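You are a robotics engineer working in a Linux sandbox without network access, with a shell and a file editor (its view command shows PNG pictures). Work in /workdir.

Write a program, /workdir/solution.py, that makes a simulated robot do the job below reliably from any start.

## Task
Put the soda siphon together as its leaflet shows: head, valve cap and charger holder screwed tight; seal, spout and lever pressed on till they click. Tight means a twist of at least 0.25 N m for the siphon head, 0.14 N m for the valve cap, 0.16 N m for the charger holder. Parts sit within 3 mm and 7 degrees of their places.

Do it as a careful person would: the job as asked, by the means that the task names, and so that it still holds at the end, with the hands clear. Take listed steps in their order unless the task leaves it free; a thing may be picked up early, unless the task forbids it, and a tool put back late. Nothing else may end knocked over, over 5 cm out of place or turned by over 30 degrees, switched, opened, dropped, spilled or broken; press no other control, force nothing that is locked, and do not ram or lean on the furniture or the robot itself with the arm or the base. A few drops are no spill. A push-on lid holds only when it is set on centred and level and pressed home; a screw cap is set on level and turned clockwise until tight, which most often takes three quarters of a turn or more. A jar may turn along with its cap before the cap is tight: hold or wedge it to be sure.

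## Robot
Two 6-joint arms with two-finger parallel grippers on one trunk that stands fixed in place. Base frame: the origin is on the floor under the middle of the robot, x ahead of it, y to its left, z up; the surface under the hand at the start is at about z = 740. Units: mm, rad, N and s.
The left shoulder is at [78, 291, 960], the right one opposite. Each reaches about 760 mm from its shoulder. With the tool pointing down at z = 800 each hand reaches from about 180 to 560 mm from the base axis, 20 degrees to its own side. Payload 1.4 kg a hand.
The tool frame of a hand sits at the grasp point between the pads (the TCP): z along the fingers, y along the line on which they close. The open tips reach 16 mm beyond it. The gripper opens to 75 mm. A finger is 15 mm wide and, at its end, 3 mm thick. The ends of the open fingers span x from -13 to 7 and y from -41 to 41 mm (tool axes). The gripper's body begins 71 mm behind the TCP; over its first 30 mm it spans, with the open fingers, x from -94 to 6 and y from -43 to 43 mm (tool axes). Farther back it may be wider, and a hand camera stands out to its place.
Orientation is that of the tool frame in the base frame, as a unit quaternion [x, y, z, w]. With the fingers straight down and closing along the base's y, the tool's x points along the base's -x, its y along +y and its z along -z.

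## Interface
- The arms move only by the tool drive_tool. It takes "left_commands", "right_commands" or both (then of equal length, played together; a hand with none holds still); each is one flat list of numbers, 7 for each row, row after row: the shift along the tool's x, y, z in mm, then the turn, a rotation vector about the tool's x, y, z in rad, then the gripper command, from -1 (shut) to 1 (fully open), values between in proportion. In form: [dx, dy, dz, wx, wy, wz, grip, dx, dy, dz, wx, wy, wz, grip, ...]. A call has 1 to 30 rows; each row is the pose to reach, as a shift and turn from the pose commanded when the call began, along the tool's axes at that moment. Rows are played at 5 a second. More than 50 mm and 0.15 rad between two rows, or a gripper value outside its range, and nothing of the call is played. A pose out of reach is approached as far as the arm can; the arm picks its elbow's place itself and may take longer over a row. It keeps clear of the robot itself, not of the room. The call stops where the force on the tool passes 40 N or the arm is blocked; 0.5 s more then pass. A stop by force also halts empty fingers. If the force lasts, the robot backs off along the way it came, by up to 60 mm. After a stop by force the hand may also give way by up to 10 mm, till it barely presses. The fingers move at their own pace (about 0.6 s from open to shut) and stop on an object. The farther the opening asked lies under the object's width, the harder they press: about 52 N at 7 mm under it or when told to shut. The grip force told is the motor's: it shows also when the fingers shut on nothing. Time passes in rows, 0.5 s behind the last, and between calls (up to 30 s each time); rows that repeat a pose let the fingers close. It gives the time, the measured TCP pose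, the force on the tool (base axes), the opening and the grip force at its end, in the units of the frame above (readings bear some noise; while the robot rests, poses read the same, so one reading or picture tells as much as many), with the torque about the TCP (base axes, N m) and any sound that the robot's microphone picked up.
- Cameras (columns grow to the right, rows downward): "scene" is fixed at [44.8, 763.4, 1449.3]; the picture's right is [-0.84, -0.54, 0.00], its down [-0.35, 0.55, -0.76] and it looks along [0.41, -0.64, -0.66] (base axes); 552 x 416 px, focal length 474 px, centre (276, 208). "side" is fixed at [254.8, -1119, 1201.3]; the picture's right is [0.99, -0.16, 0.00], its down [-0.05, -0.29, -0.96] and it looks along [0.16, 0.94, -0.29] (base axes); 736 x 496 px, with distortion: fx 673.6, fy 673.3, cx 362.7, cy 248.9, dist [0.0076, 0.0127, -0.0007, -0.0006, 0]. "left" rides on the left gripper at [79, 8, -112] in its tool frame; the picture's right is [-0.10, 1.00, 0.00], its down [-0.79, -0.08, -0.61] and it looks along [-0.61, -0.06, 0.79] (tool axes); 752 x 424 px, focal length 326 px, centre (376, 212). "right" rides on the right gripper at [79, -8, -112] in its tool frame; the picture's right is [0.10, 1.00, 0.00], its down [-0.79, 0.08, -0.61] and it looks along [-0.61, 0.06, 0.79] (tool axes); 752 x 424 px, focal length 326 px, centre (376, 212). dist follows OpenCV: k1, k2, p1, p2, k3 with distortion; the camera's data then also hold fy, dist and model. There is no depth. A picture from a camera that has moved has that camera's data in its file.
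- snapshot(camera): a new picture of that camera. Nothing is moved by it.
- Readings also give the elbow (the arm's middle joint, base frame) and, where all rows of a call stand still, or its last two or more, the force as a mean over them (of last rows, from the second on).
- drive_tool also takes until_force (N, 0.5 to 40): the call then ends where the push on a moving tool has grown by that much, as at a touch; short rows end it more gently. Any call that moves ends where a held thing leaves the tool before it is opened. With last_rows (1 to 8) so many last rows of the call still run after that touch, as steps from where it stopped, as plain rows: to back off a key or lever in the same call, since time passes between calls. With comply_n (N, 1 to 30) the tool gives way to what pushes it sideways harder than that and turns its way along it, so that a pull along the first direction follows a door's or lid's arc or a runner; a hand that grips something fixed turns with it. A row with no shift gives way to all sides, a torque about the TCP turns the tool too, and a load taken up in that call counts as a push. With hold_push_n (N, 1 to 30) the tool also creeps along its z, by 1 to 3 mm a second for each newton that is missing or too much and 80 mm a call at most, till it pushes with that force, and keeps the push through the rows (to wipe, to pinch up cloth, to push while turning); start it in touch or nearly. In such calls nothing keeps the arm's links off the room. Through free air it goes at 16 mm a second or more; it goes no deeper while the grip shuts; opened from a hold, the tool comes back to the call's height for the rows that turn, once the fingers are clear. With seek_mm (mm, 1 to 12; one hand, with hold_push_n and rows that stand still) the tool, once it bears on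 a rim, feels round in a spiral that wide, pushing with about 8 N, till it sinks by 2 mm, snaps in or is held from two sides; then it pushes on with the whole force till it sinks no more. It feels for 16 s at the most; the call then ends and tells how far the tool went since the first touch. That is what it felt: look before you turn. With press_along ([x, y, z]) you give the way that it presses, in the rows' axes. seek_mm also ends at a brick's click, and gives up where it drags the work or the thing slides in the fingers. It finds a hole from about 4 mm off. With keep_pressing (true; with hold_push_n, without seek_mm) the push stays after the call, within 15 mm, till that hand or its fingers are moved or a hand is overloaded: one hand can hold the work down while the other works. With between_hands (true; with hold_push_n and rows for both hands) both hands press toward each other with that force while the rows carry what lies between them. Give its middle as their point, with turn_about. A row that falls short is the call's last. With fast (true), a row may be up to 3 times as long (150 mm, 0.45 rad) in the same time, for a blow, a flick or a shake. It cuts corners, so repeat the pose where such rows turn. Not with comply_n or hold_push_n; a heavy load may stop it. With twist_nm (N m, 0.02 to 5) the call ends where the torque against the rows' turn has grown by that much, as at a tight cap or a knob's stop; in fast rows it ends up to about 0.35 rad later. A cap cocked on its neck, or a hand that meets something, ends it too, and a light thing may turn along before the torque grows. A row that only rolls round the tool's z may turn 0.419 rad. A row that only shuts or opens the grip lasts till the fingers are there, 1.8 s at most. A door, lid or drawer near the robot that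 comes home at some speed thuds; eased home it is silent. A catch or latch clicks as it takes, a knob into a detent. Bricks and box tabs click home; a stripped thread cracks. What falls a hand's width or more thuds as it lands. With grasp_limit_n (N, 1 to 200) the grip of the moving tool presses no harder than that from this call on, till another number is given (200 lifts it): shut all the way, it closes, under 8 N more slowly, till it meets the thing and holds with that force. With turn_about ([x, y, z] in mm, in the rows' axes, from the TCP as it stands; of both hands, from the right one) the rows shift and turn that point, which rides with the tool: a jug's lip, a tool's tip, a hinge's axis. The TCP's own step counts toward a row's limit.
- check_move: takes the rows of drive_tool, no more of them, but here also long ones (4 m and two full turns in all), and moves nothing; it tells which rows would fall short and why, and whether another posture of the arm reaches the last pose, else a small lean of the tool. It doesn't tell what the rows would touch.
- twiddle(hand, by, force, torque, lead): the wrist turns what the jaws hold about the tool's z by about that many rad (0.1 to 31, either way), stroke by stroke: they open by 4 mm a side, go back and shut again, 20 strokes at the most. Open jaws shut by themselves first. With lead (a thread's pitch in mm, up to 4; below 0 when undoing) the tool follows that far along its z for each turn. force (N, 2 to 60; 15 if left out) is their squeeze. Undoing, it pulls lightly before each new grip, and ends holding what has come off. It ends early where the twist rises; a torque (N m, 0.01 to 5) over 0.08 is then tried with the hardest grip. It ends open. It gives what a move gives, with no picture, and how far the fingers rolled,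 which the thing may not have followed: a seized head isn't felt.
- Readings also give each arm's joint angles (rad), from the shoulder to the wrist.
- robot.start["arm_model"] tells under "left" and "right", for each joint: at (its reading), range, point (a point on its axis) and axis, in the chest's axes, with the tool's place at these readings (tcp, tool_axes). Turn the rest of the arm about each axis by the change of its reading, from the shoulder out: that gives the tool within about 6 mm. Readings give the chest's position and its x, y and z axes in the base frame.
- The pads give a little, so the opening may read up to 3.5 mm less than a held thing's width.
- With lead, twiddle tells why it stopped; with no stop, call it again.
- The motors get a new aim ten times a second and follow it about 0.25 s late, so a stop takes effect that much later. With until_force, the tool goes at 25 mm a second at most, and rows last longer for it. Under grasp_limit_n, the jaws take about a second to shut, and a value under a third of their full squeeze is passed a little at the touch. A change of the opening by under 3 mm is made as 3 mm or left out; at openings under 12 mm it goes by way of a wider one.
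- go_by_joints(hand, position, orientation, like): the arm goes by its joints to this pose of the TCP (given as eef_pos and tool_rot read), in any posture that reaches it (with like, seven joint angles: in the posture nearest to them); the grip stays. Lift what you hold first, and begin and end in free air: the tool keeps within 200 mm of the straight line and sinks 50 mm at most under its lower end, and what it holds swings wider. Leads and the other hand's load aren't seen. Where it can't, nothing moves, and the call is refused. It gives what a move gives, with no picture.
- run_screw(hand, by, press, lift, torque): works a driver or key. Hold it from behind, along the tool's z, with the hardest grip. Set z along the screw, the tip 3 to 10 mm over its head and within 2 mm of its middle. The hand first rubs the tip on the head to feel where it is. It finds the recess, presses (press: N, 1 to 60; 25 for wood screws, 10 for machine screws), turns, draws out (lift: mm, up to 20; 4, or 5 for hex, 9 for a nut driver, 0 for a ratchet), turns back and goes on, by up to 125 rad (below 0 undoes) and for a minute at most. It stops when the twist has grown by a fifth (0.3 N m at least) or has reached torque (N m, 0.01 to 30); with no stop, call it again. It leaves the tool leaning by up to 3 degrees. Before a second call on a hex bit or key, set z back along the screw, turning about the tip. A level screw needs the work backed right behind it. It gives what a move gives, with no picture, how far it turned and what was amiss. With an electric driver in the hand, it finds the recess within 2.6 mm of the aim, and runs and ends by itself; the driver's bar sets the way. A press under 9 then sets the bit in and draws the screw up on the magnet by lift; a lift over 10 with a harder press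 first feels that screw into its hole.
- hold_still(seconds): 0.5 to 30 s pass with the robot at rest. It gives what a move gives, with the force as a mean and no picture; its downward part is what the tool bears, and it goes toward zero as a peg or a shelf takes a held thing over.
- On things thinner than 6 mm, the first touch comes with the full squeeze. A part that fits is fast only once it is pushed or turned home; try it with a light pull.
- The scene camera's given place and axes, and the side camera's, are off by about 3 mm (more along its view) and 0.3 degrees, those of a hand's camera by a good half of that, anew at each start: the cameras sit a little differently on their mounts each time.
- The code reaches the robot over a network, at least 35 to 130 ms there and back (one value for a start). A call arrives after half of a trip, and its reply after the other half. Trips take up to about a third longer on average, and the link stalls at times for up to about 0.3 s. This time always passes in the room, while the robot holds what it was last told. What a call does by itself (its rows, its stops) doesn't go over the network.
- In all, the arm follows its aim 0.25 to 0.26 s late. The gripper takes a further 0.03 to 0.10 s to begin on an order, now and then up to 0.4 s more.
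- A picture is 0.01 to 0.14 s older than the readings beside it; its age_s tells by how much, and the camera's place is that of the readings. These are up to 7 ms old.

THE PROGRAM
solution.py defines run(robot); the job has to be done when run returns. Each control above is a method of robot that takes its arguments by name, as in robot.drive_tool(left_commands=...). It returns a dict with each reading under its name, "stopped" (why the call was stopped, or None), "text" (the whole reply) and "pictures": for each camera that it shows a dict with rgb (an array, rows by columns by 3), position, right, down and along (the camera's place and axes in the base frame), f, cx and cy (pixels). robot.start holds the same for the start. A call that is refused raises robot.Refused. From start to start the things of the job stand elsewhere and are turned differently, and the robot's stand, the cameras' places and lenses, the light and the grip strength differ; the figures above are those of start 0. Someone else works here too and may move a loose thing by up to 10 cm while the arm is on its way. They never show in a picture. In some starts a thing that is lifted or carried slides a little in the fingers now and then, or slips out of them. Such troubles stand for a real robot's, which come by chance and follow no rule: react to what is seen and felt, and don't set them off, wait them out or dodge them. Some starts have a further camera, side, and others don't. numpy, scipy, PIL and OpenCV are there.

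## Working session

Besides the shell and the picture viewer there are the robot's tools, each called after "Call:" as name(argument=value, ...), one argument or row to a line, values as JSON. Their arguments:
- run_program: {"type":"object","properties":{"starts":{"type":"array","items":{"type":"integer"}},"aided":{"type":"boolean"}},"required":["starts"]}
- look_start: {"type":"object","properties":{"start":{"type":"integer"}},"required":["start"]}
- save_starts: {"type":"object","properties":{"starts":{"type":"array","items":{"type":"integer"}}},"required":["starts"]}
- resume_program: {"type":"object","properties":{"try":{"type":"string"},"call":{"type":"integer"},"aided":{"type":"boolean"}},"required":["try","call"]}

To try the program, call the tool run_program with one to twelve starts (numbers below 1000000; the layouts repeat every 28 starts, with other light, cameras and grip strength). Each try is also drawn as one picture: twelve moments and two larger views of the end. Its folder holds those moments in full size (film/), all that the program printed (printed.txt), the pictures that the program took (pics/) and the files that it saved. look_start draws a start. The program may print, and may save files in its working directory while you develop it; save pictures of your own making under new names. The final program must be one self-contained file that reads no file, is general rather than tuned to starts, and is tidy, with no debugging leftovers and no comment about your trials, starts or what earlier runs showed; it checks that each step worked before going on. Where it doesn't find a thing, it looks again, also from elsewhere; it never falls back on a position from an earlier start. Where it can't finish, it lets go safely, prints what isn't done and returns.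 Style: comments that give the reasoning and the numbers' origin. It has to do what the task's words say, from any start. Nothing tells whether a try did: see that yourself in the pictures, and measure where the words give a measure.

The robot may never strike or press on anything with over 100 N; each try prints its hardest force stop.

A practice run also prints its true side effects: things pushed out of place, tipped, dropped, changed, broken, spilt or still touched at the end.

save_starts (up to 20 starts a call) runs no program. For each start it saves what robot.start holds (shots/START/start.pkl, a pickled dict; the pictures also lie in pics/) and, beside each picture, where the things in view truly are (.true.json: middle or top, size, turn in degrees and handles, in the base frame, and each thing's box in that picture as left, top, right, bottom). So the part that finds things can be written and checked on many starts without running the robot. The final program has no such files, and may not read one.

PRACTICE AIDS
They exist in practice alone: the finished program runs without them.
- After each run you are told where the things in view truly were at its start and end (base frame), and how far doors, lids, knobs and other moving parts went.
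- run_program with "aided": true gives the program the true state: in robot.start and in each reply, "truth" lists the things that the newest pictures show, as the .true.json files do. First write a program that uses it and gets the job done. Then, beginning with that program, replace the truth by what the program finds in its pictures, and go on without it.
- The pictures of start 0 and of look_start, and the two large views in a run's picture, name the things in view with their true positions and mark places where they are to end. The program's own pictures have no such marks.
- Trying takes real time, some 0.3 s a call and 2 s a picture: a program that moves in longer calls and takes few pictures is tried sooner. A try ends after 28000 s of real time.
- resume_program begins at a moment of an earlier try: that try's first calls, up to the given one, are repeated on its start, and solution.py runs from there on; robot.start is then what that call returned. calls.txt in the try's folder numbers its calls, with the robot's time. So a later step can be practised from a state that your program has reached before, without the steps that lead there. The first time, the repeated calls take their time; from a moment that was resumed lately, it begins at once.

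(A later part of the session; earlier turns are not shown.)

```bash
cd /workdir; cat src/a_geometry.py src/b_parts.py src/c_arm.py src/d_belief.py
```

```text
import functools
import itertools
import math
from dataclasses import dataclass

import cv2
import numpy as np
from scipy.sparse.csgraph import dijkstra
from scipy.spatial import ConvexHull, cKDTree
from scipy.spatial.transform import Rotation


# ---------------------------------------------------------------------------
# Poses: 4 x 4 matrices, in mm
# ---------------------------------------------------------------------------

UP = np.array([0.0, 0.0, 1.0])
TABLE = 740.0  # height of the table, from the task


def unit(v):
    return v / np.linalg.norm(v, axis=-1, keepdims=True)


def rot(vector):
    """Rotation matrix of a rotation vector."""
    return cv2.Rodrigues(np.asarray(vector, float))[0]


def rotvec(R):
    return cv2.Rodrigues(np.ascontiguousarray(R[:3, :3]))[0].ravel()


def pose(p=(0, 0, 0), R=None):
    T = np.eye(4)
    T[:3, 3] = p
    if R is not None:
        T[:3, :3] = R[:3, :3]
    return T


def turn(axis, degrees):
    """A turn about the x, y or z axis, as a pose."""
    c, s = math.cos(math.radians(degrees)), math.sin(math.radians(degrees))
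    i, j = {"x": (1, 2), "y": (2, 0), "z": (0, 1)}[axis]
    T = np.eye(4)
    T[i, i], T[i, j], T[j, i], T[j, j] = c, -s, s, c
    return T


def shift(x=0.0, y=0.0, z=0.0):
    return pose((x, y, z))


def inv(T):
    return pose(-T[:3, :3].T @ T[:3, 3], T[:3, :3].T)


def apply(T, points):
    return np.asarray(points, float) @ T[:3, :3].T + T[:3, 3]


def nudge(T, d):
    """T shifted by d[:3] and turned about its own origin by d[3:], in the outer axes."""
    return pose(T[:3, 3] + d[:3], rot(d[3:]) @ T[:3, :3])


def gap(A, B):
    """The six numbers d for which nudge(A, d) is B."""
    return np.r_[B[:3, 3] - A[:3, 3], rotvec(B[:3, :3] @ A[:3, :3].T)]


def adjoint(T):
    """Carries a twist (shift, turn) given in the frame T to one about the outer origin."""
    (x, y, z), R = T[:3, 3], T[:3, :3]
    A = np.zeros((6, 6))
    A[:3, :3] = A[3:, 3:] = R
    A[:3, 3:] = np.array([[0, -z, y], [z, 0, -x], [-y, x, 0]]) @ R
    return A


def moved(T, twist):
    """T moved by a twist given in its own frame."""
    return T @ pose(twist[:3], rot(twist[3:]))


def blend(A, B, share):
    return nudge(A, gap(A, B) * share)


def angle(u, v):
    """Degrees between two directions."""
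    return math.degrees(math.atan2(np.linalg.norm(np.cross(u, v)), np.dot(u, v)))


def swing(u, v):
    """The least rotation that takes direction u to direction v."""
    axis = np.cross(u, v)
    if np.linalg.norm(axis) < 1e-9:
        axis = np.cross(u, (0.6, 0.8, 0.0) if abs(u[2]) > 0.5 else UP)
    return rot(unit(axis) * math.radians(angle(u, v)))


def heading(v):
    return math.degrees(math.atan2(v[1], v[0]))


def wrap(degrees):
    return (degrees + 180) % 360 - 180


# ---------------------------------------------------------------------------
# Shapes: unions of turned profiles and convex blocks
# ---------------------------------------------------------------------------

class Lathe:
    """A profile of (radius, height) corners turned about an axis; it runs from below, outward, up."""

    def __init__(self, colour, profile, at=(0, 0, 0), axis=UP, creases=True):
        self.colour, self.profile = colour, np.array(profile, float)
        self.frame = pose(at, swing(UP, unit(np.array(axis, float))))
        self.size = math.hypot(2 * self.profile[:, 0].max(), np.ptp(self.profile[:, 1]))
        step = np.diff(self.profile, axis=0)
        slope = np.arctan2(step[:, 1], step[:, 0])
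        bend = np.abs(wrap(np.degrees(slope - np.roll(slope, 1))))
        # Corners that bend by under 50 degrees are shaded smoothly and show only in the outline.
        self.rings = [(*c, step[i - 1], step[i], creases and bend[i] > 50)
                      for i, c in enumerate(self.profile[:-1]) if c[0] > 0]

    def cast(self, eye, rays):
        """Distance along each ray to the first of the cone faces."""
        eye = (eye - self.frame[:3, 3]) @ self.frame[:3, :3]
        rays = rays @ self.frame[:3, :3]
        (r0, z0), (dr, dz) = self.profile[:-1].T, np.diff(self.profile, axis=0).T
        oo, od, rise = eye[:2] @ eye[:2], (rays[:, :2] @ eye[:2])[:, None], rays[:, 2:]
        dd = 1 - rise ** 2
        a, b = dz * r0 + dr * (eye[2] - z0), dr * rise
        best = np.full(len(rays), np.inf)
        with np.errstate(invalid="ignore", divide="ignore"):
            root = np.abs(dz) * np.sqrt(dz ** 2 * (od ** 2 - dd * oo) + dd * a * a - 2 * a * b * od + b * b * oo)
            for sign in (-1, 1):
                t = (a * b - dz ** 2 * od + sign * root) / (dz ** 2 * dd - b * b)
                r, z = np.sqrt(oo + t * (2 * od + t * dd)) - r0, eye[2] + t * rise - z0
                along = (r * dr + z * dz) / (dr ** 2 + dz ** 2)
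                hit = (t > 0) & (along >= 0) & (along <= 1) & (np.abs(r * dz - z * dr) < 0.01)
                best = np.minimum(best, np.where(hit, t, np.inf).min(axis=1))
        return best

    def edges(self, eye, step):
        """Points and tangents of the rings and of the outline as seen from the eye."""
        eye = (eye - self.frame[:3, 3]) @ self.frame[:3, :3]
        found = [np.zeros((6, 0))]
        for r, z, before, after, crease in self.rings:
            count = min(max(int(2 * np.pi * r / step), 8), 72)
            a = np.arange(count) * (2 * np.pi / count)
            c, s = np.cos(a), np.sin(a)
            out, up = eye[0] * c + eye[1] * s - r, eye[2] - z
            outline = (before[1] * out - before[0] * up) * (after[1] * out - after[0] * up) < 0
            found.append(np.array([r * c, r * s, 0 * a + z, -s, c, 0 * a])[:, outline | crease])
        for (r0, z0), (dr, dz) in zip(self.profile, np.diff(self.profile, axis=0)):
            reach, a, length = dz * math.hypot(eye[0], eye[1]), dz * r0 + dr * (eye[2] - z0), math.hypot(dr, dz)
            if reach > abs(a):
                count = min(max(int(length / step), 1), 40)
                share = (np.arange(count) + 0.5) / count
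                for sign in (-1, 1):
                    at = math.atan2(eye[1], eye[0]) + sign * math.acos(a / reach)
                    c, s, r, one = math.cos(at), math.sin(at), r0 + share * dr, np.full(count, 1 / length)
                    found.append(np.array([r * c, r * s, z0 + share * dz, dr * c * one, dr * s * one, dz * one]))
        found = np.hstack(found).T
        return apply(self.frame, found[:, :3]), found[:, 3:] @ self.frame[:3, :3].T

    def skin(self, step):
        """Points all over the surface, at most a step apart."""
        points = []
        for a, b in zip(self.profile, self.profile[1:]):
            for r, z in np.linspace(a, b, int(np.linalg.norm(b - a) / step) + 1, endpoint=False):
                at = np.linspace(0, 2 * np.pi, int(2 * np.pi * r / step) + 3, endpoint=False)
                points.append(np.c_[r * np.cos(at), r * np.sin(at), 0 * at + z])
        return apply(self.frame, np.vstack(points))


class Block:
    """The convex hull of some corners."""

    def __init__(self, colour, corners):
        hull = ConvexHull(np.array(corners, float))
        self.colour, self.corners, self.facets = colour, hull.points, hull.simplices
        self.planes, self.size = np.unique(hull.equations.round(5), axis=0), np.linalg.norm(np.ptp(hull.points, axis=0))
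        sides = [(hull.points[np.delete(facet, k)], hull.equations[[i, j]])
                 for i, facet in enumerate(hull.simplices) for k, j in enumerate(hull.neighbors[i])
                 if i < j and hull.equations[i, :3] @ hull.equations[j, :3] < 0.9999]
        self.ends, self.faces = (np.array(column) for column in zip(*sides))

    def cast(self, eye, rays):
        facing = rays @ self.planes[:, :3].T
        with np.errstate(invalid="ignore", divide="ignore"):
            t = -(self.planes @ np.r_[eye, 1]) / facing
        enter, leave = np.where(facing < 0, t, 0).max(axis=1), np.where(facing >= 0, t, np.inf).min(axis=1)
        return np.where((enter > 0) & (enter <= leave), enter, np.inf)

    def edges(self, eye, step):
        outline = (self.faces[..., :3] @ eye + self.faces[..., 3]).prod(axis=1) < 0
        sharp = self.faces[..., :3].prod(axis=1).sum(axis=1) < 0.6
        starts, ways = self.ends[:, 0], self.ends[:, 1] - self.ends[:, 0]
        counts = np.minimum(np.linalg.norm(ways, axis=1) / step, 40).astype(int) * (outline | sharp)
        side = np.repeat(np.arange(len(counts)), counts)
        share = (np.arange(len(side)) - (np.cumsum(counts) - counts)[side] + 0.5) / counts[side]
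        return starts[side] + share[:, None] * ways[side], unit(ways[side])

    def skin(self, step):
        points = []
        for a, b, c in self.corners[self.facets]:
            n = int(max(np.linalg.norm(b - a), np.linalg.norm(c - a), np.linalg.norm(c - b)) / step) + 1
            i, j = np.triu_indices(n + 1)
            points.append(a + i[:, None] / n * (b - a) + (n - j)[:, None] / n * (c - a))
        return np.vstack(points)


def box(colour, x, y, z):
    return Block(colour, [(a, b, c) for a in x for b in y for c in z])


def ring(colour, inner, outer, low, high, at=(0, 0, 0)):
    return Lathe(colour, [(inner, low), (outer, low), (outer, high), (inner, high)] + [(inner, low)] * int(inner > 0), at)


def thinned(points, step):
    """One point of each cell of a grid."""
    return points[np.unique(np.floor(points / step), axis=0, return_index=True)[1]]


class Shape:
    def __init__(self, *solids, step=5.0):
        self.solids = solids
        points = np.vstack([s.skin(step) for s in solids])
        self.skin = np.vstack([thinned(points, step * 0.7), thinned(points[ConvexHull(points).vertices], step * 0.4)])
        self.middle = (points.min(axis=0) + points.max(axis=0)) / 2
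        self.radius = np.linalg.norm(self.skin - self.middle, axis=1).max() + 1

    def cast(self, T, eye, rays):
        """For rays from the eye to this shape at pose T: the distance to it, and its colour there."""
        eye, rays = (eye - T[:3, 3]) @ T[:3, :3], rays @ T[:3, :3]
        depth, colour = np.full(len(rays), np.inf), np.zeros(len(rays), int)
        to = self.middle - eye
        near = np.flatnonzero(to @ to - np.maximum(rays @ to, 0) ** 2 < self.radius ** 2)
        if len(near):
            t = np.array([s.cast(eye, rays[near]) for s in self.solids])
            depth[near] = t.min(axis=0)
            colour[near] = np.array([s.colour for s in self.solids])[t.argmin(axis=0)] * np.isfinite(depth[near])
        return depth, colour

    def edges(self, T, eye, step):
        """Edge points and tangents in the shape's own frame, hidden ones included; sparser on large solids."""
        found = [s.edges((eye - T[:3, 3]) @ T[:3, :3], max(step, s.size / 36)) for s in self.solids]
        return np.vstack([p for p, _ in found]), np.vstack([t for _, t in found])


class Assembly:
    """Several (shape, pose) bodies that show in a picture as one shape."""

    def __init__(self, bodies):
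        self.bodies, self.solids = bodies, [solid for shape, _ in bodies for solid in shape.solids]
        self.middle = np.mean([apply(at, shape.middle) for shape, at in bodies], axis=0)

    def cast(self, T, eye, rays):
        return cast([(shape, T @ at) for shape, at in self.bodies], eye, rays)

    def edges(self, T, eye, step):
        found = [(at, *shape.edges(T @ at, eye, step)) for shape, at in self.bodies]
        return np.vstack([apply(at, p) for at, p, _ in found]), np.vstack([t @ at[:3, :3].T for at, _, t in found])


def cast(bodies, eye, rays):
    """Distance and colour of the nearest of some (shape, pose) bodies along each ray."""
    depth, colour = np.full(len(rays), np.inf), np.zeros(len(rays), int)
    for shape, T in bodies:
        d, c = shape.cast(T, eye, rays)
        colour = np.where(d < depth, c, colour)
        depth = np.minimum(d, depth)
    return depth, colour


# ---------------------------------------------------------------------------
# The parts. Each is drawn upright as it is fitted, its origin at the middle of its lower end.
# Sizes (mm) were measured by fitting these outlines to close pictures from several sides.
# ---------------------------------------------------------------------------

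NOTHING, BLUE, RED, ORANGE, YELLOW, BRASS, GREEN, BLACK, WHITE, SLATE, METAL, THREAD, WOOD, PAPER, ROBOT = range(15)


def tube(colour, radius, a, b):
    """A round rod from a to b."""
    length = math.dist(a, b)
    return Lathe(colour, [(0, 0), (radius, 0), (radius, length), (0, length)], a, np.subtract(b, a), creases=False)


def head_arm(degrees, length, half_width, rounding):
    """One of the three flat arms of the head, with rounded corners at its end."""
    plan = [(10, half_width)] + [(length - rounding * (1 - math.cos(a)), half_width - rounding * (1 - math.sin(a)))
                                 for a in np.radians([0, 30, 60, 90])]
    corners = [(x, side * y, z) for x, y in plan for side in (-1, 1) for z in (27.2, 37.95)]
    return Block(GREEN, apply(turn("z", degrees), corners))


def head_pin(at):
    return Lathe(BRASS, [(0, 38), (3.8, 38), (3.8, 47.5), (2.8, 50), (0, 50)], at)


INLET, SPOUT_PIN, LEVER_PIN = (51.2, 0, 0), (-37.9, 0, 0), (0, 32.5, 0)
SPOUT_PATH = [(0, 0, 20), (0, 0, 26.2), (4.9, 0, 31.8), (29, 0, 32.6), (47, 0, 7.9)]

SHAPES = {
    "bottle": Shape(ring(BLACK, 0, 44.5, 0, 12),
                    Lathe(METAL, [(0, 1), (43.7, 1), *[(17 + 26.7 * math.cos(a), 122 + 36 * math.sin(a))
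                                                       for a in np.radians(range(0, 91, 15))], (0, 158)], creases=False),
                    ring(METAL, 12.8, 17.1, 158, 171), ring(THREAD, 12.8, 17.1, 171, 185), step=7),
    "collar": Shape(ring(BLUE, 18.6, 28, 0, 9)),
    "sleeve": Shape(Lathe(WHITE, [(8.8, 0), (12.3, 0), (12.3, 55.9), (17.4, 55.9), (17.4, 59), (8.8, 59), (8.8, 0)])),
    "riser": Shape(Lathe(YELLOW, [(0, 0), (3.9, 0), (3.9, 158), (8.2, 169.7), (15.8, 169.7), (15.8, 172.9),
                                  (4, 172.9), (4, 180), (0, 180)])),
    "gasket": Shape(ring(RED, 5.8, 17, 0, 6)),
    "head": Shape(Lathe(GREEN, [(0, 26), (18, 26), (18, 0), (23.2, 0), (23.2, 38), (0, 38)]),
                  ring(BRASS, 6.7, 11.2, 38, 62), ring(BRASS, 9.9, 13.4, 38, 47.2, INLET),
                  head_pin(SPOUT_PIN), head_pin(LEVER_PIN),
                  head_arm(0, 64.3, 13.9, 7), head_arm(180, 48.6, 11.3, 5), head_arm(90, 40.7, 8.6, 6), step=4),
    "piston": Shape(Lathe(BRASS, [(0, 0), (6.3, 0), (6.3, 6.7), (2.4, 6.7), (2.4, 33), (1.8, 36), (0, 36)]), step=3),
    "spring": Shape(ring(METAL, 4.5, 5.8, 0, 13), step=3),
    "cap": Shape(Lathe(BLACK, [(12, 0), (16, 0), (16, 15), (3.3, 15), (3.3, 12.5), (12, 12.5), (12, 0)]), step=4),
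    "spout": Shape(Lathe(METAL, [(0, 14), (4, 14), (4, 0), (7.7, 0), (7.7, 20), (0, 20)]),
                   *[tube(METAL, 4.2, a, b) for a, b in zip(SPOUT_PATH, SPOUT_PATH[1:])], step=4),
    "seal": Shape(ring(ORANGE, 4.3, 9.5, 0, 9.7), step=3),
    "charger": Shape(Lathe(SLATE, [(0, 0), (4.2, 0), (4.2, 9.8), (8.9, 18), (8.9, 55.6), (7.4, 61), (4.4, 64),
< truncated lines 333-335 >
... (0, 73)])),
    "lever": Shape(Lathe(BLACK, [(0, 14), (4, 14), (4, 0), (7.9, 0), (7.9, 44), (0, 44)]),
                   Block(BLACK, [(x, side * w, z) for x, w in ((0, 7), (73, 10.3), (77, 6.2))
                                 for side in (-1, 1) for z in (37.4, 43.8)]), step=4),
    # Not parts, but in the way: the draining block, and the A3 leaflet that leans back by 27 degrees.
    "block": Shape(box(WOOD, (-90, 90), (-28, 28), (0, 38)), step=8),
    "leaflet": Shape(Block(PAPER, [(x + d, y, z) for x, z in ((0, 0), (134, 265)) for d in (0, 2) for y in (-210, 210)]),
                     step=14),
}

ROUND = set(SHAPES) - {"head", "spout", "lever", "block", "leaflet"}

# How each may rest on the table, as its turn about its x axis; the usual way first. The odd angles
# are those of a part lying on its wide end and its narrow one.
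RESTS = {
    "bottle": [0], "collar": [0], "sleeve": [0, 84.8, 180], "riser": [86], "gasket": [0], "head": [0],
    "piston": [0, 98.4], "spring": [0, 90], "cap": [0, 180, 90], "spout": [92, -92], "seal": [0, 90],
    "charger": [0, 90], "holder": [92.6, 0], "lever": [90, -90], "block": [0], "leaflet": [0],
}

# The rests in which a part may be set down on its way: it stays put, and can be taken up again.
SETTLED = {name: RESTS[name] if name in ("spout", "lever") else RESTS[name][:1] for name in RESTS} | {
    "sleeve": [0, 84.8], "charger": [90], "holder": [92.6, 0], "cap": [0, 90], "piston": [0, 98.4]}


def resting(name, tilt, x, y, degrees):
    """The pose of a thing on the table with its middle over (x, y)."""
    T = turn("z", degrees) @ turn("x", tilt)
    middle = apply(T, SHAPES[name].middle)
    return shift(x - middle[0], y - middle[1], TABLE - apply(T, SHAPES[name].skin)[:, 2].min()) @ T


# ---------------------------------------------------------------------------
# The arms. Link lengths and joint ranges are those of robot.start["arm_model"].
# ---------------------------------------------------------------------------

SIDE = {"left": 1, "right": -1}
OTHER = {"left": "right", "right": "left"}
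UPPER_ARM, FOREARM, FOREARM_BEND, WRIST = 264.0, math.hypot(245, 60), math.atan2(60, 245), 74.0
WRIST_TO_TCP = np.array([44.0, 0.0, 166.3])
JOINT_LOW = np.array([-2.583, -1.536, 0.035, -1.536, 0.035, -2.059])
JOINT_HIGH = np.array([3.019, 2.059, 3.054, 1.536, 3.107, 2.059])
DOWN = np.diag([-1.0, 1.0, -1.0, 1.0])  # fingers straight down, camera on the robot's side
OPEN = 75.0


def shoulder(hand):
    return np.array([60.0, 300.0 * SIDE[hand], 960.0])


def chain(hand, q):
    """The tool's pose, and a point and the axis of each joint."""
    side = SIDE[hand]
    q1, q2, q3, q4, q5, q6 = np.degrees(q)
    one = pose(shoulder(hand)) @ turn("z", -side * q1)
    two = one @ shift(x=20) @ turn("y", q2)
    three = two @ shift(z=UPPER_ARM) @ turn("y", q3 - 90)
    four = three @ shift(245, 0, 60) @ turn("y", q4 - 90)
    five = four @ shift(z=-WRIST) @ turn("x", side * (q5 - 90))
    points = np.array([T[:3, 3] for T in (one, two, three, four, five, five)])
    axes = np.array([-side * UP, one[:3, 1], one[:3, 1], one[:3, 1], side * four[:3, 0], side * five[:3, 2]])
    return five @ turn("z", side * q6) @ DOWN @ pose(WRIST_TO_TCP), points, axes


def joints(hand, T):
    """The joint angles for a tool pose, or for an array of them. Out of reach, the elbow passes its limit."""
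    side = SIDE[hand]
    x, y, z = np.moveaxis(T[..., :3, 3] - T[..., :3, :3] @ WRIST_TO_TCP - shoulder(hand), -1, 0)
    bearing = np.arctan2(y, x)
    c, s, M = np.cos(bearing), np.sin(bearing), np.moveaxis(T @ DOWN, (-2, -1), (0, 1))
    ahead, across = c * M[0] + s * M[1], c * M[1] - s * M[0]
    pitch, lean = np.arctan2(ahead[2], M[2, 2]), np.arcsin(np.clip(-across[2], -1, 1))
    out, up = np.hypot(x, y) - 20 + WRIST * np.sin(pitch), z + WRIST * np.cos(pitch)
    cosine = (out ** 2 + up ** 2 - UPPER_ARM ** 2 - FOREARM ** 2) / (2 * UPPER_ARM * FOREARM)
    elbow = np.arccos(np.clip(cosine, -1, 1)) - 2 * np.maximum(cosine - 1, 0)
    q2 = np.arctan2(out, up) - np.arctan2(FOREARM * np.sin(elbow), UPPER_ARM + FOREARM * np.cos(elbow))
    q3 = elbow + FOREARM_BEND
    return np.stack([-side * bearing, q2, q3, pitch - q2 - q3 + np.pi, np.pi / 2 + side * lean,
                     side * np.arctan2(across[0], across[1])], axis=-1)


def leeway(q):
    """How far (rad) a posture is from a joint's limit or from the straight arm; below zero beyond."""
    return np.minimum(np.minimum(q - JOINT_LOW, JOINT_HIGH - q).min(axis=-1), (q[..., 2] - FOREARM_BEND) / 2)


# N m per rad by which each joint is commanded beyond where it stands, measured by pressing on the table.
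# The two large joints are set lower than that, for what the links give besides.
STIFFNESS = np.array([400, 260, 220, 14, 12.5, 9])


def leading(hand, T, force):
    """The pose to command so that the fingertips, held at T, push with a force."""
    if not force.any():
        return T
    q = joints(hand, T)
    _, points, axes = chain(hand, q)
    return chain(hand, q + np.cross(axes, apply(T, (0, 0, 12)) - points) @ force / 1000 / STIFFNESS)[0]


# One sigma of each joint's offset (rad), and of the shoulder's place (mm) and tilt (rad).
OFFSETS, SHOULDER_ERROR = np.array([0.01, 0.012, 0.02, 0.03, 0.03, 0.03]), np.array([7, 2, 2, 0.003, 0.01, 0.003])
# The joints give under the gripper's weight by about so many rad for each 100 mm of its lever, give or take half.
SAG, SAG_TERMS = np.array([0, 0.0025, 0.003, 0.012, 0.012, 0.012]), slice(30, 36)


def error_terms(hand, q):
    """The ways in which the tool may truly lie off its reading: twists about the base origin, one sigma each.

    The sizes come from comparing pictures with readings in many postures: every joint has an offset
    of 1 to 2 degrees and a smaller share that grows with its angle, the wrist sags under the
    gripper, and the shoulder may sit up to a centimetre off.
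    """
    T, points, axes = chain(hand, q)
    spins = np.hstack([np.cross(points, axes), axes])
    swung = q - (0, 0.5, 1.5, 0.8, 1.57, 0)
    weight = np.cross(apply(T, (-30, 0, -100)) - points, -UP) / 100
    sag = (weight * axes).sum(axis=1)
    factors = [OFFSETS, 0.008 * np.sin(swung), 0.008 * (1 - np.cos(swung)), 0.002 * np.sin(2 * swung),
               sag * SAG / 2]
    terms = [spins * f[:, None] for f in factors]
    terms.insert(1, adjoint(pose(shoulder(hand))).T * SHOULDER_ERROR[:, None])
    terms.append(adjoint(T).T * np.array([1, 1, 1, 0.002, 0.002, 0.002])[:, None])
    return np.vstack(terms).T


def camera_mount(hand):
    """Where the hand's camera sits in the tool frame, from the task."""
    s = SIDE[hand]
    right, along = unit(np.array([-0.0965 * s, 0.9953, 0.0008 * s])), unit(np.array([-0.6096, -0.0598 * s, 0.7905]))
    down = unit(np.cross(along, right))
    return pose((79.3, 8 * s, -112.2), np.c_[np.cross(down, along), down, along])


# A finger's sections as (z, x of its back, thickness), measured in pictures; its front lies at x = 6.
FINGER_SECTIONS = [(16, -3.4, 1.9), (8.8, -11.7, 3.8), (-12.3, -26.6, 7.5), (-38, -43.9, 18.3), (-54, -64, 25),
                   (-71, -94, 25)]


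def finger_blocks(side):
    def section(z, back, thick):
        return [(6, 0, z), (6, side * thick, z), (back, 0, z), (back, side * min(thick, 3), z)]
    return [Block(ROBOT, section(*a) + section(*b)) for a, b in zip(FINGER_SECTIONS, FINGER_SECTIONS[1:])]


def palm_solids(hand):
    """The gripper's body, its motors, and the camera on its stalk, as the other hand's camera shows them."""
    return [box(ROBOT, (-100, 8), (-48, 48), (-92, -68)), ring(ROBOT, 0, 31, -200, -92, (-44, 0, 0)),
            box(ROBOT, (-14, 75), (-12, 12), (-130, -120)),
            Block(ROBOT, apply(camera_mount(hand), box(ROBOT, (-15, 15), (-15, 15), (-28, -1)).corners))]


FINGERS = {side: Shape(*finger_blocks(side), step=3) for side in (-1, 1)}
FINGERTIPS = {side: Shape(*finger_blocks(side)[:3]) for side in (-1, 1)}
PALMS = {hand: Shape(*palm_solids(hand), step=10) for hand in SIDE}

# The plate that carries the arms, the mast and the shoulders, as check_move feels them.
TRUNK = Shape(box(ROBOT, (-20, 150), (-460, 460), (780, 848)), box(ROBOT, (-20, 45), (-70, 70), (848, 1400)),
              *[ring(ROBOT, 0, 50, 848, 1000, shoulder(hand) * (1, 1, 0)) for hand in SIDE], step=14)


def gripper(hand, T, opening):
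    """The (shape, pose) bodies of a hand."""
    return [(FINGERS[side], T @ shift(y=side * opening / 2)) for side in (-1, 1)] + [(PALMS[hand], T)]


def limbs(hand, q):
    """Middles and radii of balls that cover the forearm, the wrist and the motor that stands out from it."""
    _, points, axes = chain(hand, q)
    return (np.vstack([np.linspace(points[2], points[3], 7), points[4] + np.outer((0, 40, 75), SIDE[hand] * axes[4])]),
            np.r_[np.linspace(75, 42, 7), 40, 42, 44])


# ---------------------------------------------------------------------------
# What is known: one Kalman filter over the errors of both arms and the poses of all things
# ---------------------------------------------------------------------------

def sigmas(mm, degrees):
    """Six standard deviations of a twist, from one or three each for shift and turn."""
    return np.r_[np.broadcast_to(mm, 3), np.radians(np.broadcast_to(degrees, 3))]


# What error_terms leaves unexplained: about a millimetre, alike in postures within half a radian.
DRIFT, DRIFT_SPAN = sigmas(0.9, 0.2), 0.8


class Belief:
    """A tree of frames. Each hangs on a parent (None is the table) and has six error states, a twist in itself.

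    Every picture ties a camera to the things it shows, so the arms' errors are learnt as the job goes
    on, and the pose of a held part against its seat ends up far better known than either alone.
    """

    def __init__(self):
        self.parent, self.local, self.index = {}, {}, {}
        self.read, self.q, self.terms, self.errors = {}, {}, {}, {}
        self.P = np.zeros((0, 0))
        for hand in SIDE:
            count = error_terms(hand, JOINT_LOW).shape[1]
            self.errors[hand] = np.zeros(count)
            self.errors[hand][SAG_TERMS] = 2
            self.reserve(hand + " arm", np.eye(count))
            self.add(hand, hand + " arm", pose(), np.diag(DRIFT ** 2))
            self.add(hand + " eye", hand, camera_mount(hand), np.diag(sigmas(1.7, 0.2) ** 2))

    def reserve(self, name, spread):
        if name not in self.index:
            self.index[name] = slice(len(self.P), len(self.P) + len(spread))
            self.P = np.pad(self.P, (0, len(spread)))
        own = self.index[name]
        self.P[own, :] = self.P[:, own] = 0
        self.P[own, own] = spread

    def add(self, name, parent, local, spread):
        self.parent[name], self.local[name] = parent, local
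        self.reserve(name, spread)

    def things(self):
        return [name for name in self.parent if name in SHAPES]

    def root(self, name):
        """The hand that carries a thing, or the lowest thing of its stack."""
        while name not in SIDE and self.parent[name]:
            name = self.parent[name]
        return name

    def note(self, hand, T, q):
        """Takes in a reading of an arm."""
        if hand in self.q:
            keep, own = math.exp(-np.linalg.norm(q - self.q[hand]) / DRIFT_SPAN), self.index[hand]
            self.local[hand] = blend(pose(), self.local[hand], keep)
            self.P[own, :] *= keep
            self.P[:, own] *= keep
            self.P[own, own] += np.diag(DRIFT ** 2) * (1 - keep ** 2)
        self.read[hand], self.q[hand], self.terms[hand] = T, q, error_terms(hand, q)

    def corrected(self, hand, T, terms):
        shift_, turn_ = np.split(terms @ self.errors[hand], 2)
        return nudge(T, np.r_[shift_ + np.cross(turn_, T[:3, 3]), turn_])

    def reading_for(self, hand, goal):
        """What the arm will read when its tool truly is at the goal."""
        T = goal
        for _ in range(3):
            true = self.corrected(hand, T, error_terms(hand, joints(hand, T))) @ self.local[hand]
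            T = nudge(T, gap(true, goal))
        return T

    def posture(self, hand, T):
        """Nearly the joint angles for one true pose or many: only the two largest kinds of error are allowed for."""
        errors = self.errors[hand]
        return joints(hand, pose(-errors[6:9] * SHOULDER_ERROR[:3]) @ T) - errors[:6] * OFFSETS

    def pose(self, name):
        if name is None:
            return pose()
        if name.endswith(" arm"):
            hand = name.split()[0]
            return self.corrected(hand, self.read[hand], self.terms[hand])
        return self.pose(self.parent[name]) @ self.local[name]

    def jacobian(self, name):
        """From the error states to the frame's twist about the base origin."""
        J = np.zeros((6, len(self.P)))
        while name and not name.endswith(" arm"):
            J[:, self.index[name]] = adjoint(self.pose(name))
            name = self.parent[name]
        if name:
            J[:, self.index[name]] = self.terms[name.split()[0]]
        return J

    def relative(self, name, other, frame=None):
        """From the error states to a frame's twist against another, told in the given frame or its own."""
        return adjoint(inv(self.pose(name) if frame is None else frame)) @ (self.jacobian(name) - self.jacobian(other))

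    def spread(self, name, other, frame=None):
        H = self.relative(name, other, frame)
        return H @ self.P @ H.T

    def learn(self, H, information, pull):
        """Takes in a measurement of H times the errors, given as its information matrix and vector."""
        PH = self.P @ H.T
        gain = PH @ np.linalg.inv(np.eye(len(H)) + information @ H @ PH)
        self.P -= gain @ information @ PH.T
        self.P = (self.P + self.P.T) / 2
        change = gain @ pull
        for name in self.parent:
            self.local[name] = moved(self.local[name], change[self.index[name]])
        for hand in SIDE:
            self.errors[hand] += change[self.index[hand + " arm"]]

    def loosen(self, name, noise, frame=None):
        """Admits that a frame may have moved, by six sigmas told in the given frame or its own."""
        A = np.eye(6) if frame is None else adjoint(inv(self.pose(name)) @ frame)
        self.P[self.index[name], self.index[name]] += A @ np.diag(noise ** 2) @ A.T

    def hang(self, name, parent, T, frame, kept, noise):
        """Hangs a thing on a new parent at pose T. Its errors along the kept axes of a frame stay, the others end."""
        rows = adjoint(inv(T) @ frame) @ np.diag(kept) @ self.relative(name, parent, frame)
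        own, across = self.index[name], rows @ self.P
        itself = across @ rows.T
        self.P[own, :], self.P[:, own] = across, across.T
        self.P[own, own] = itself
        self.parent[name], self.local[name] = parent, inv(self.pose(parent)) @ T
        self.loosen(name, noise, frame)
```

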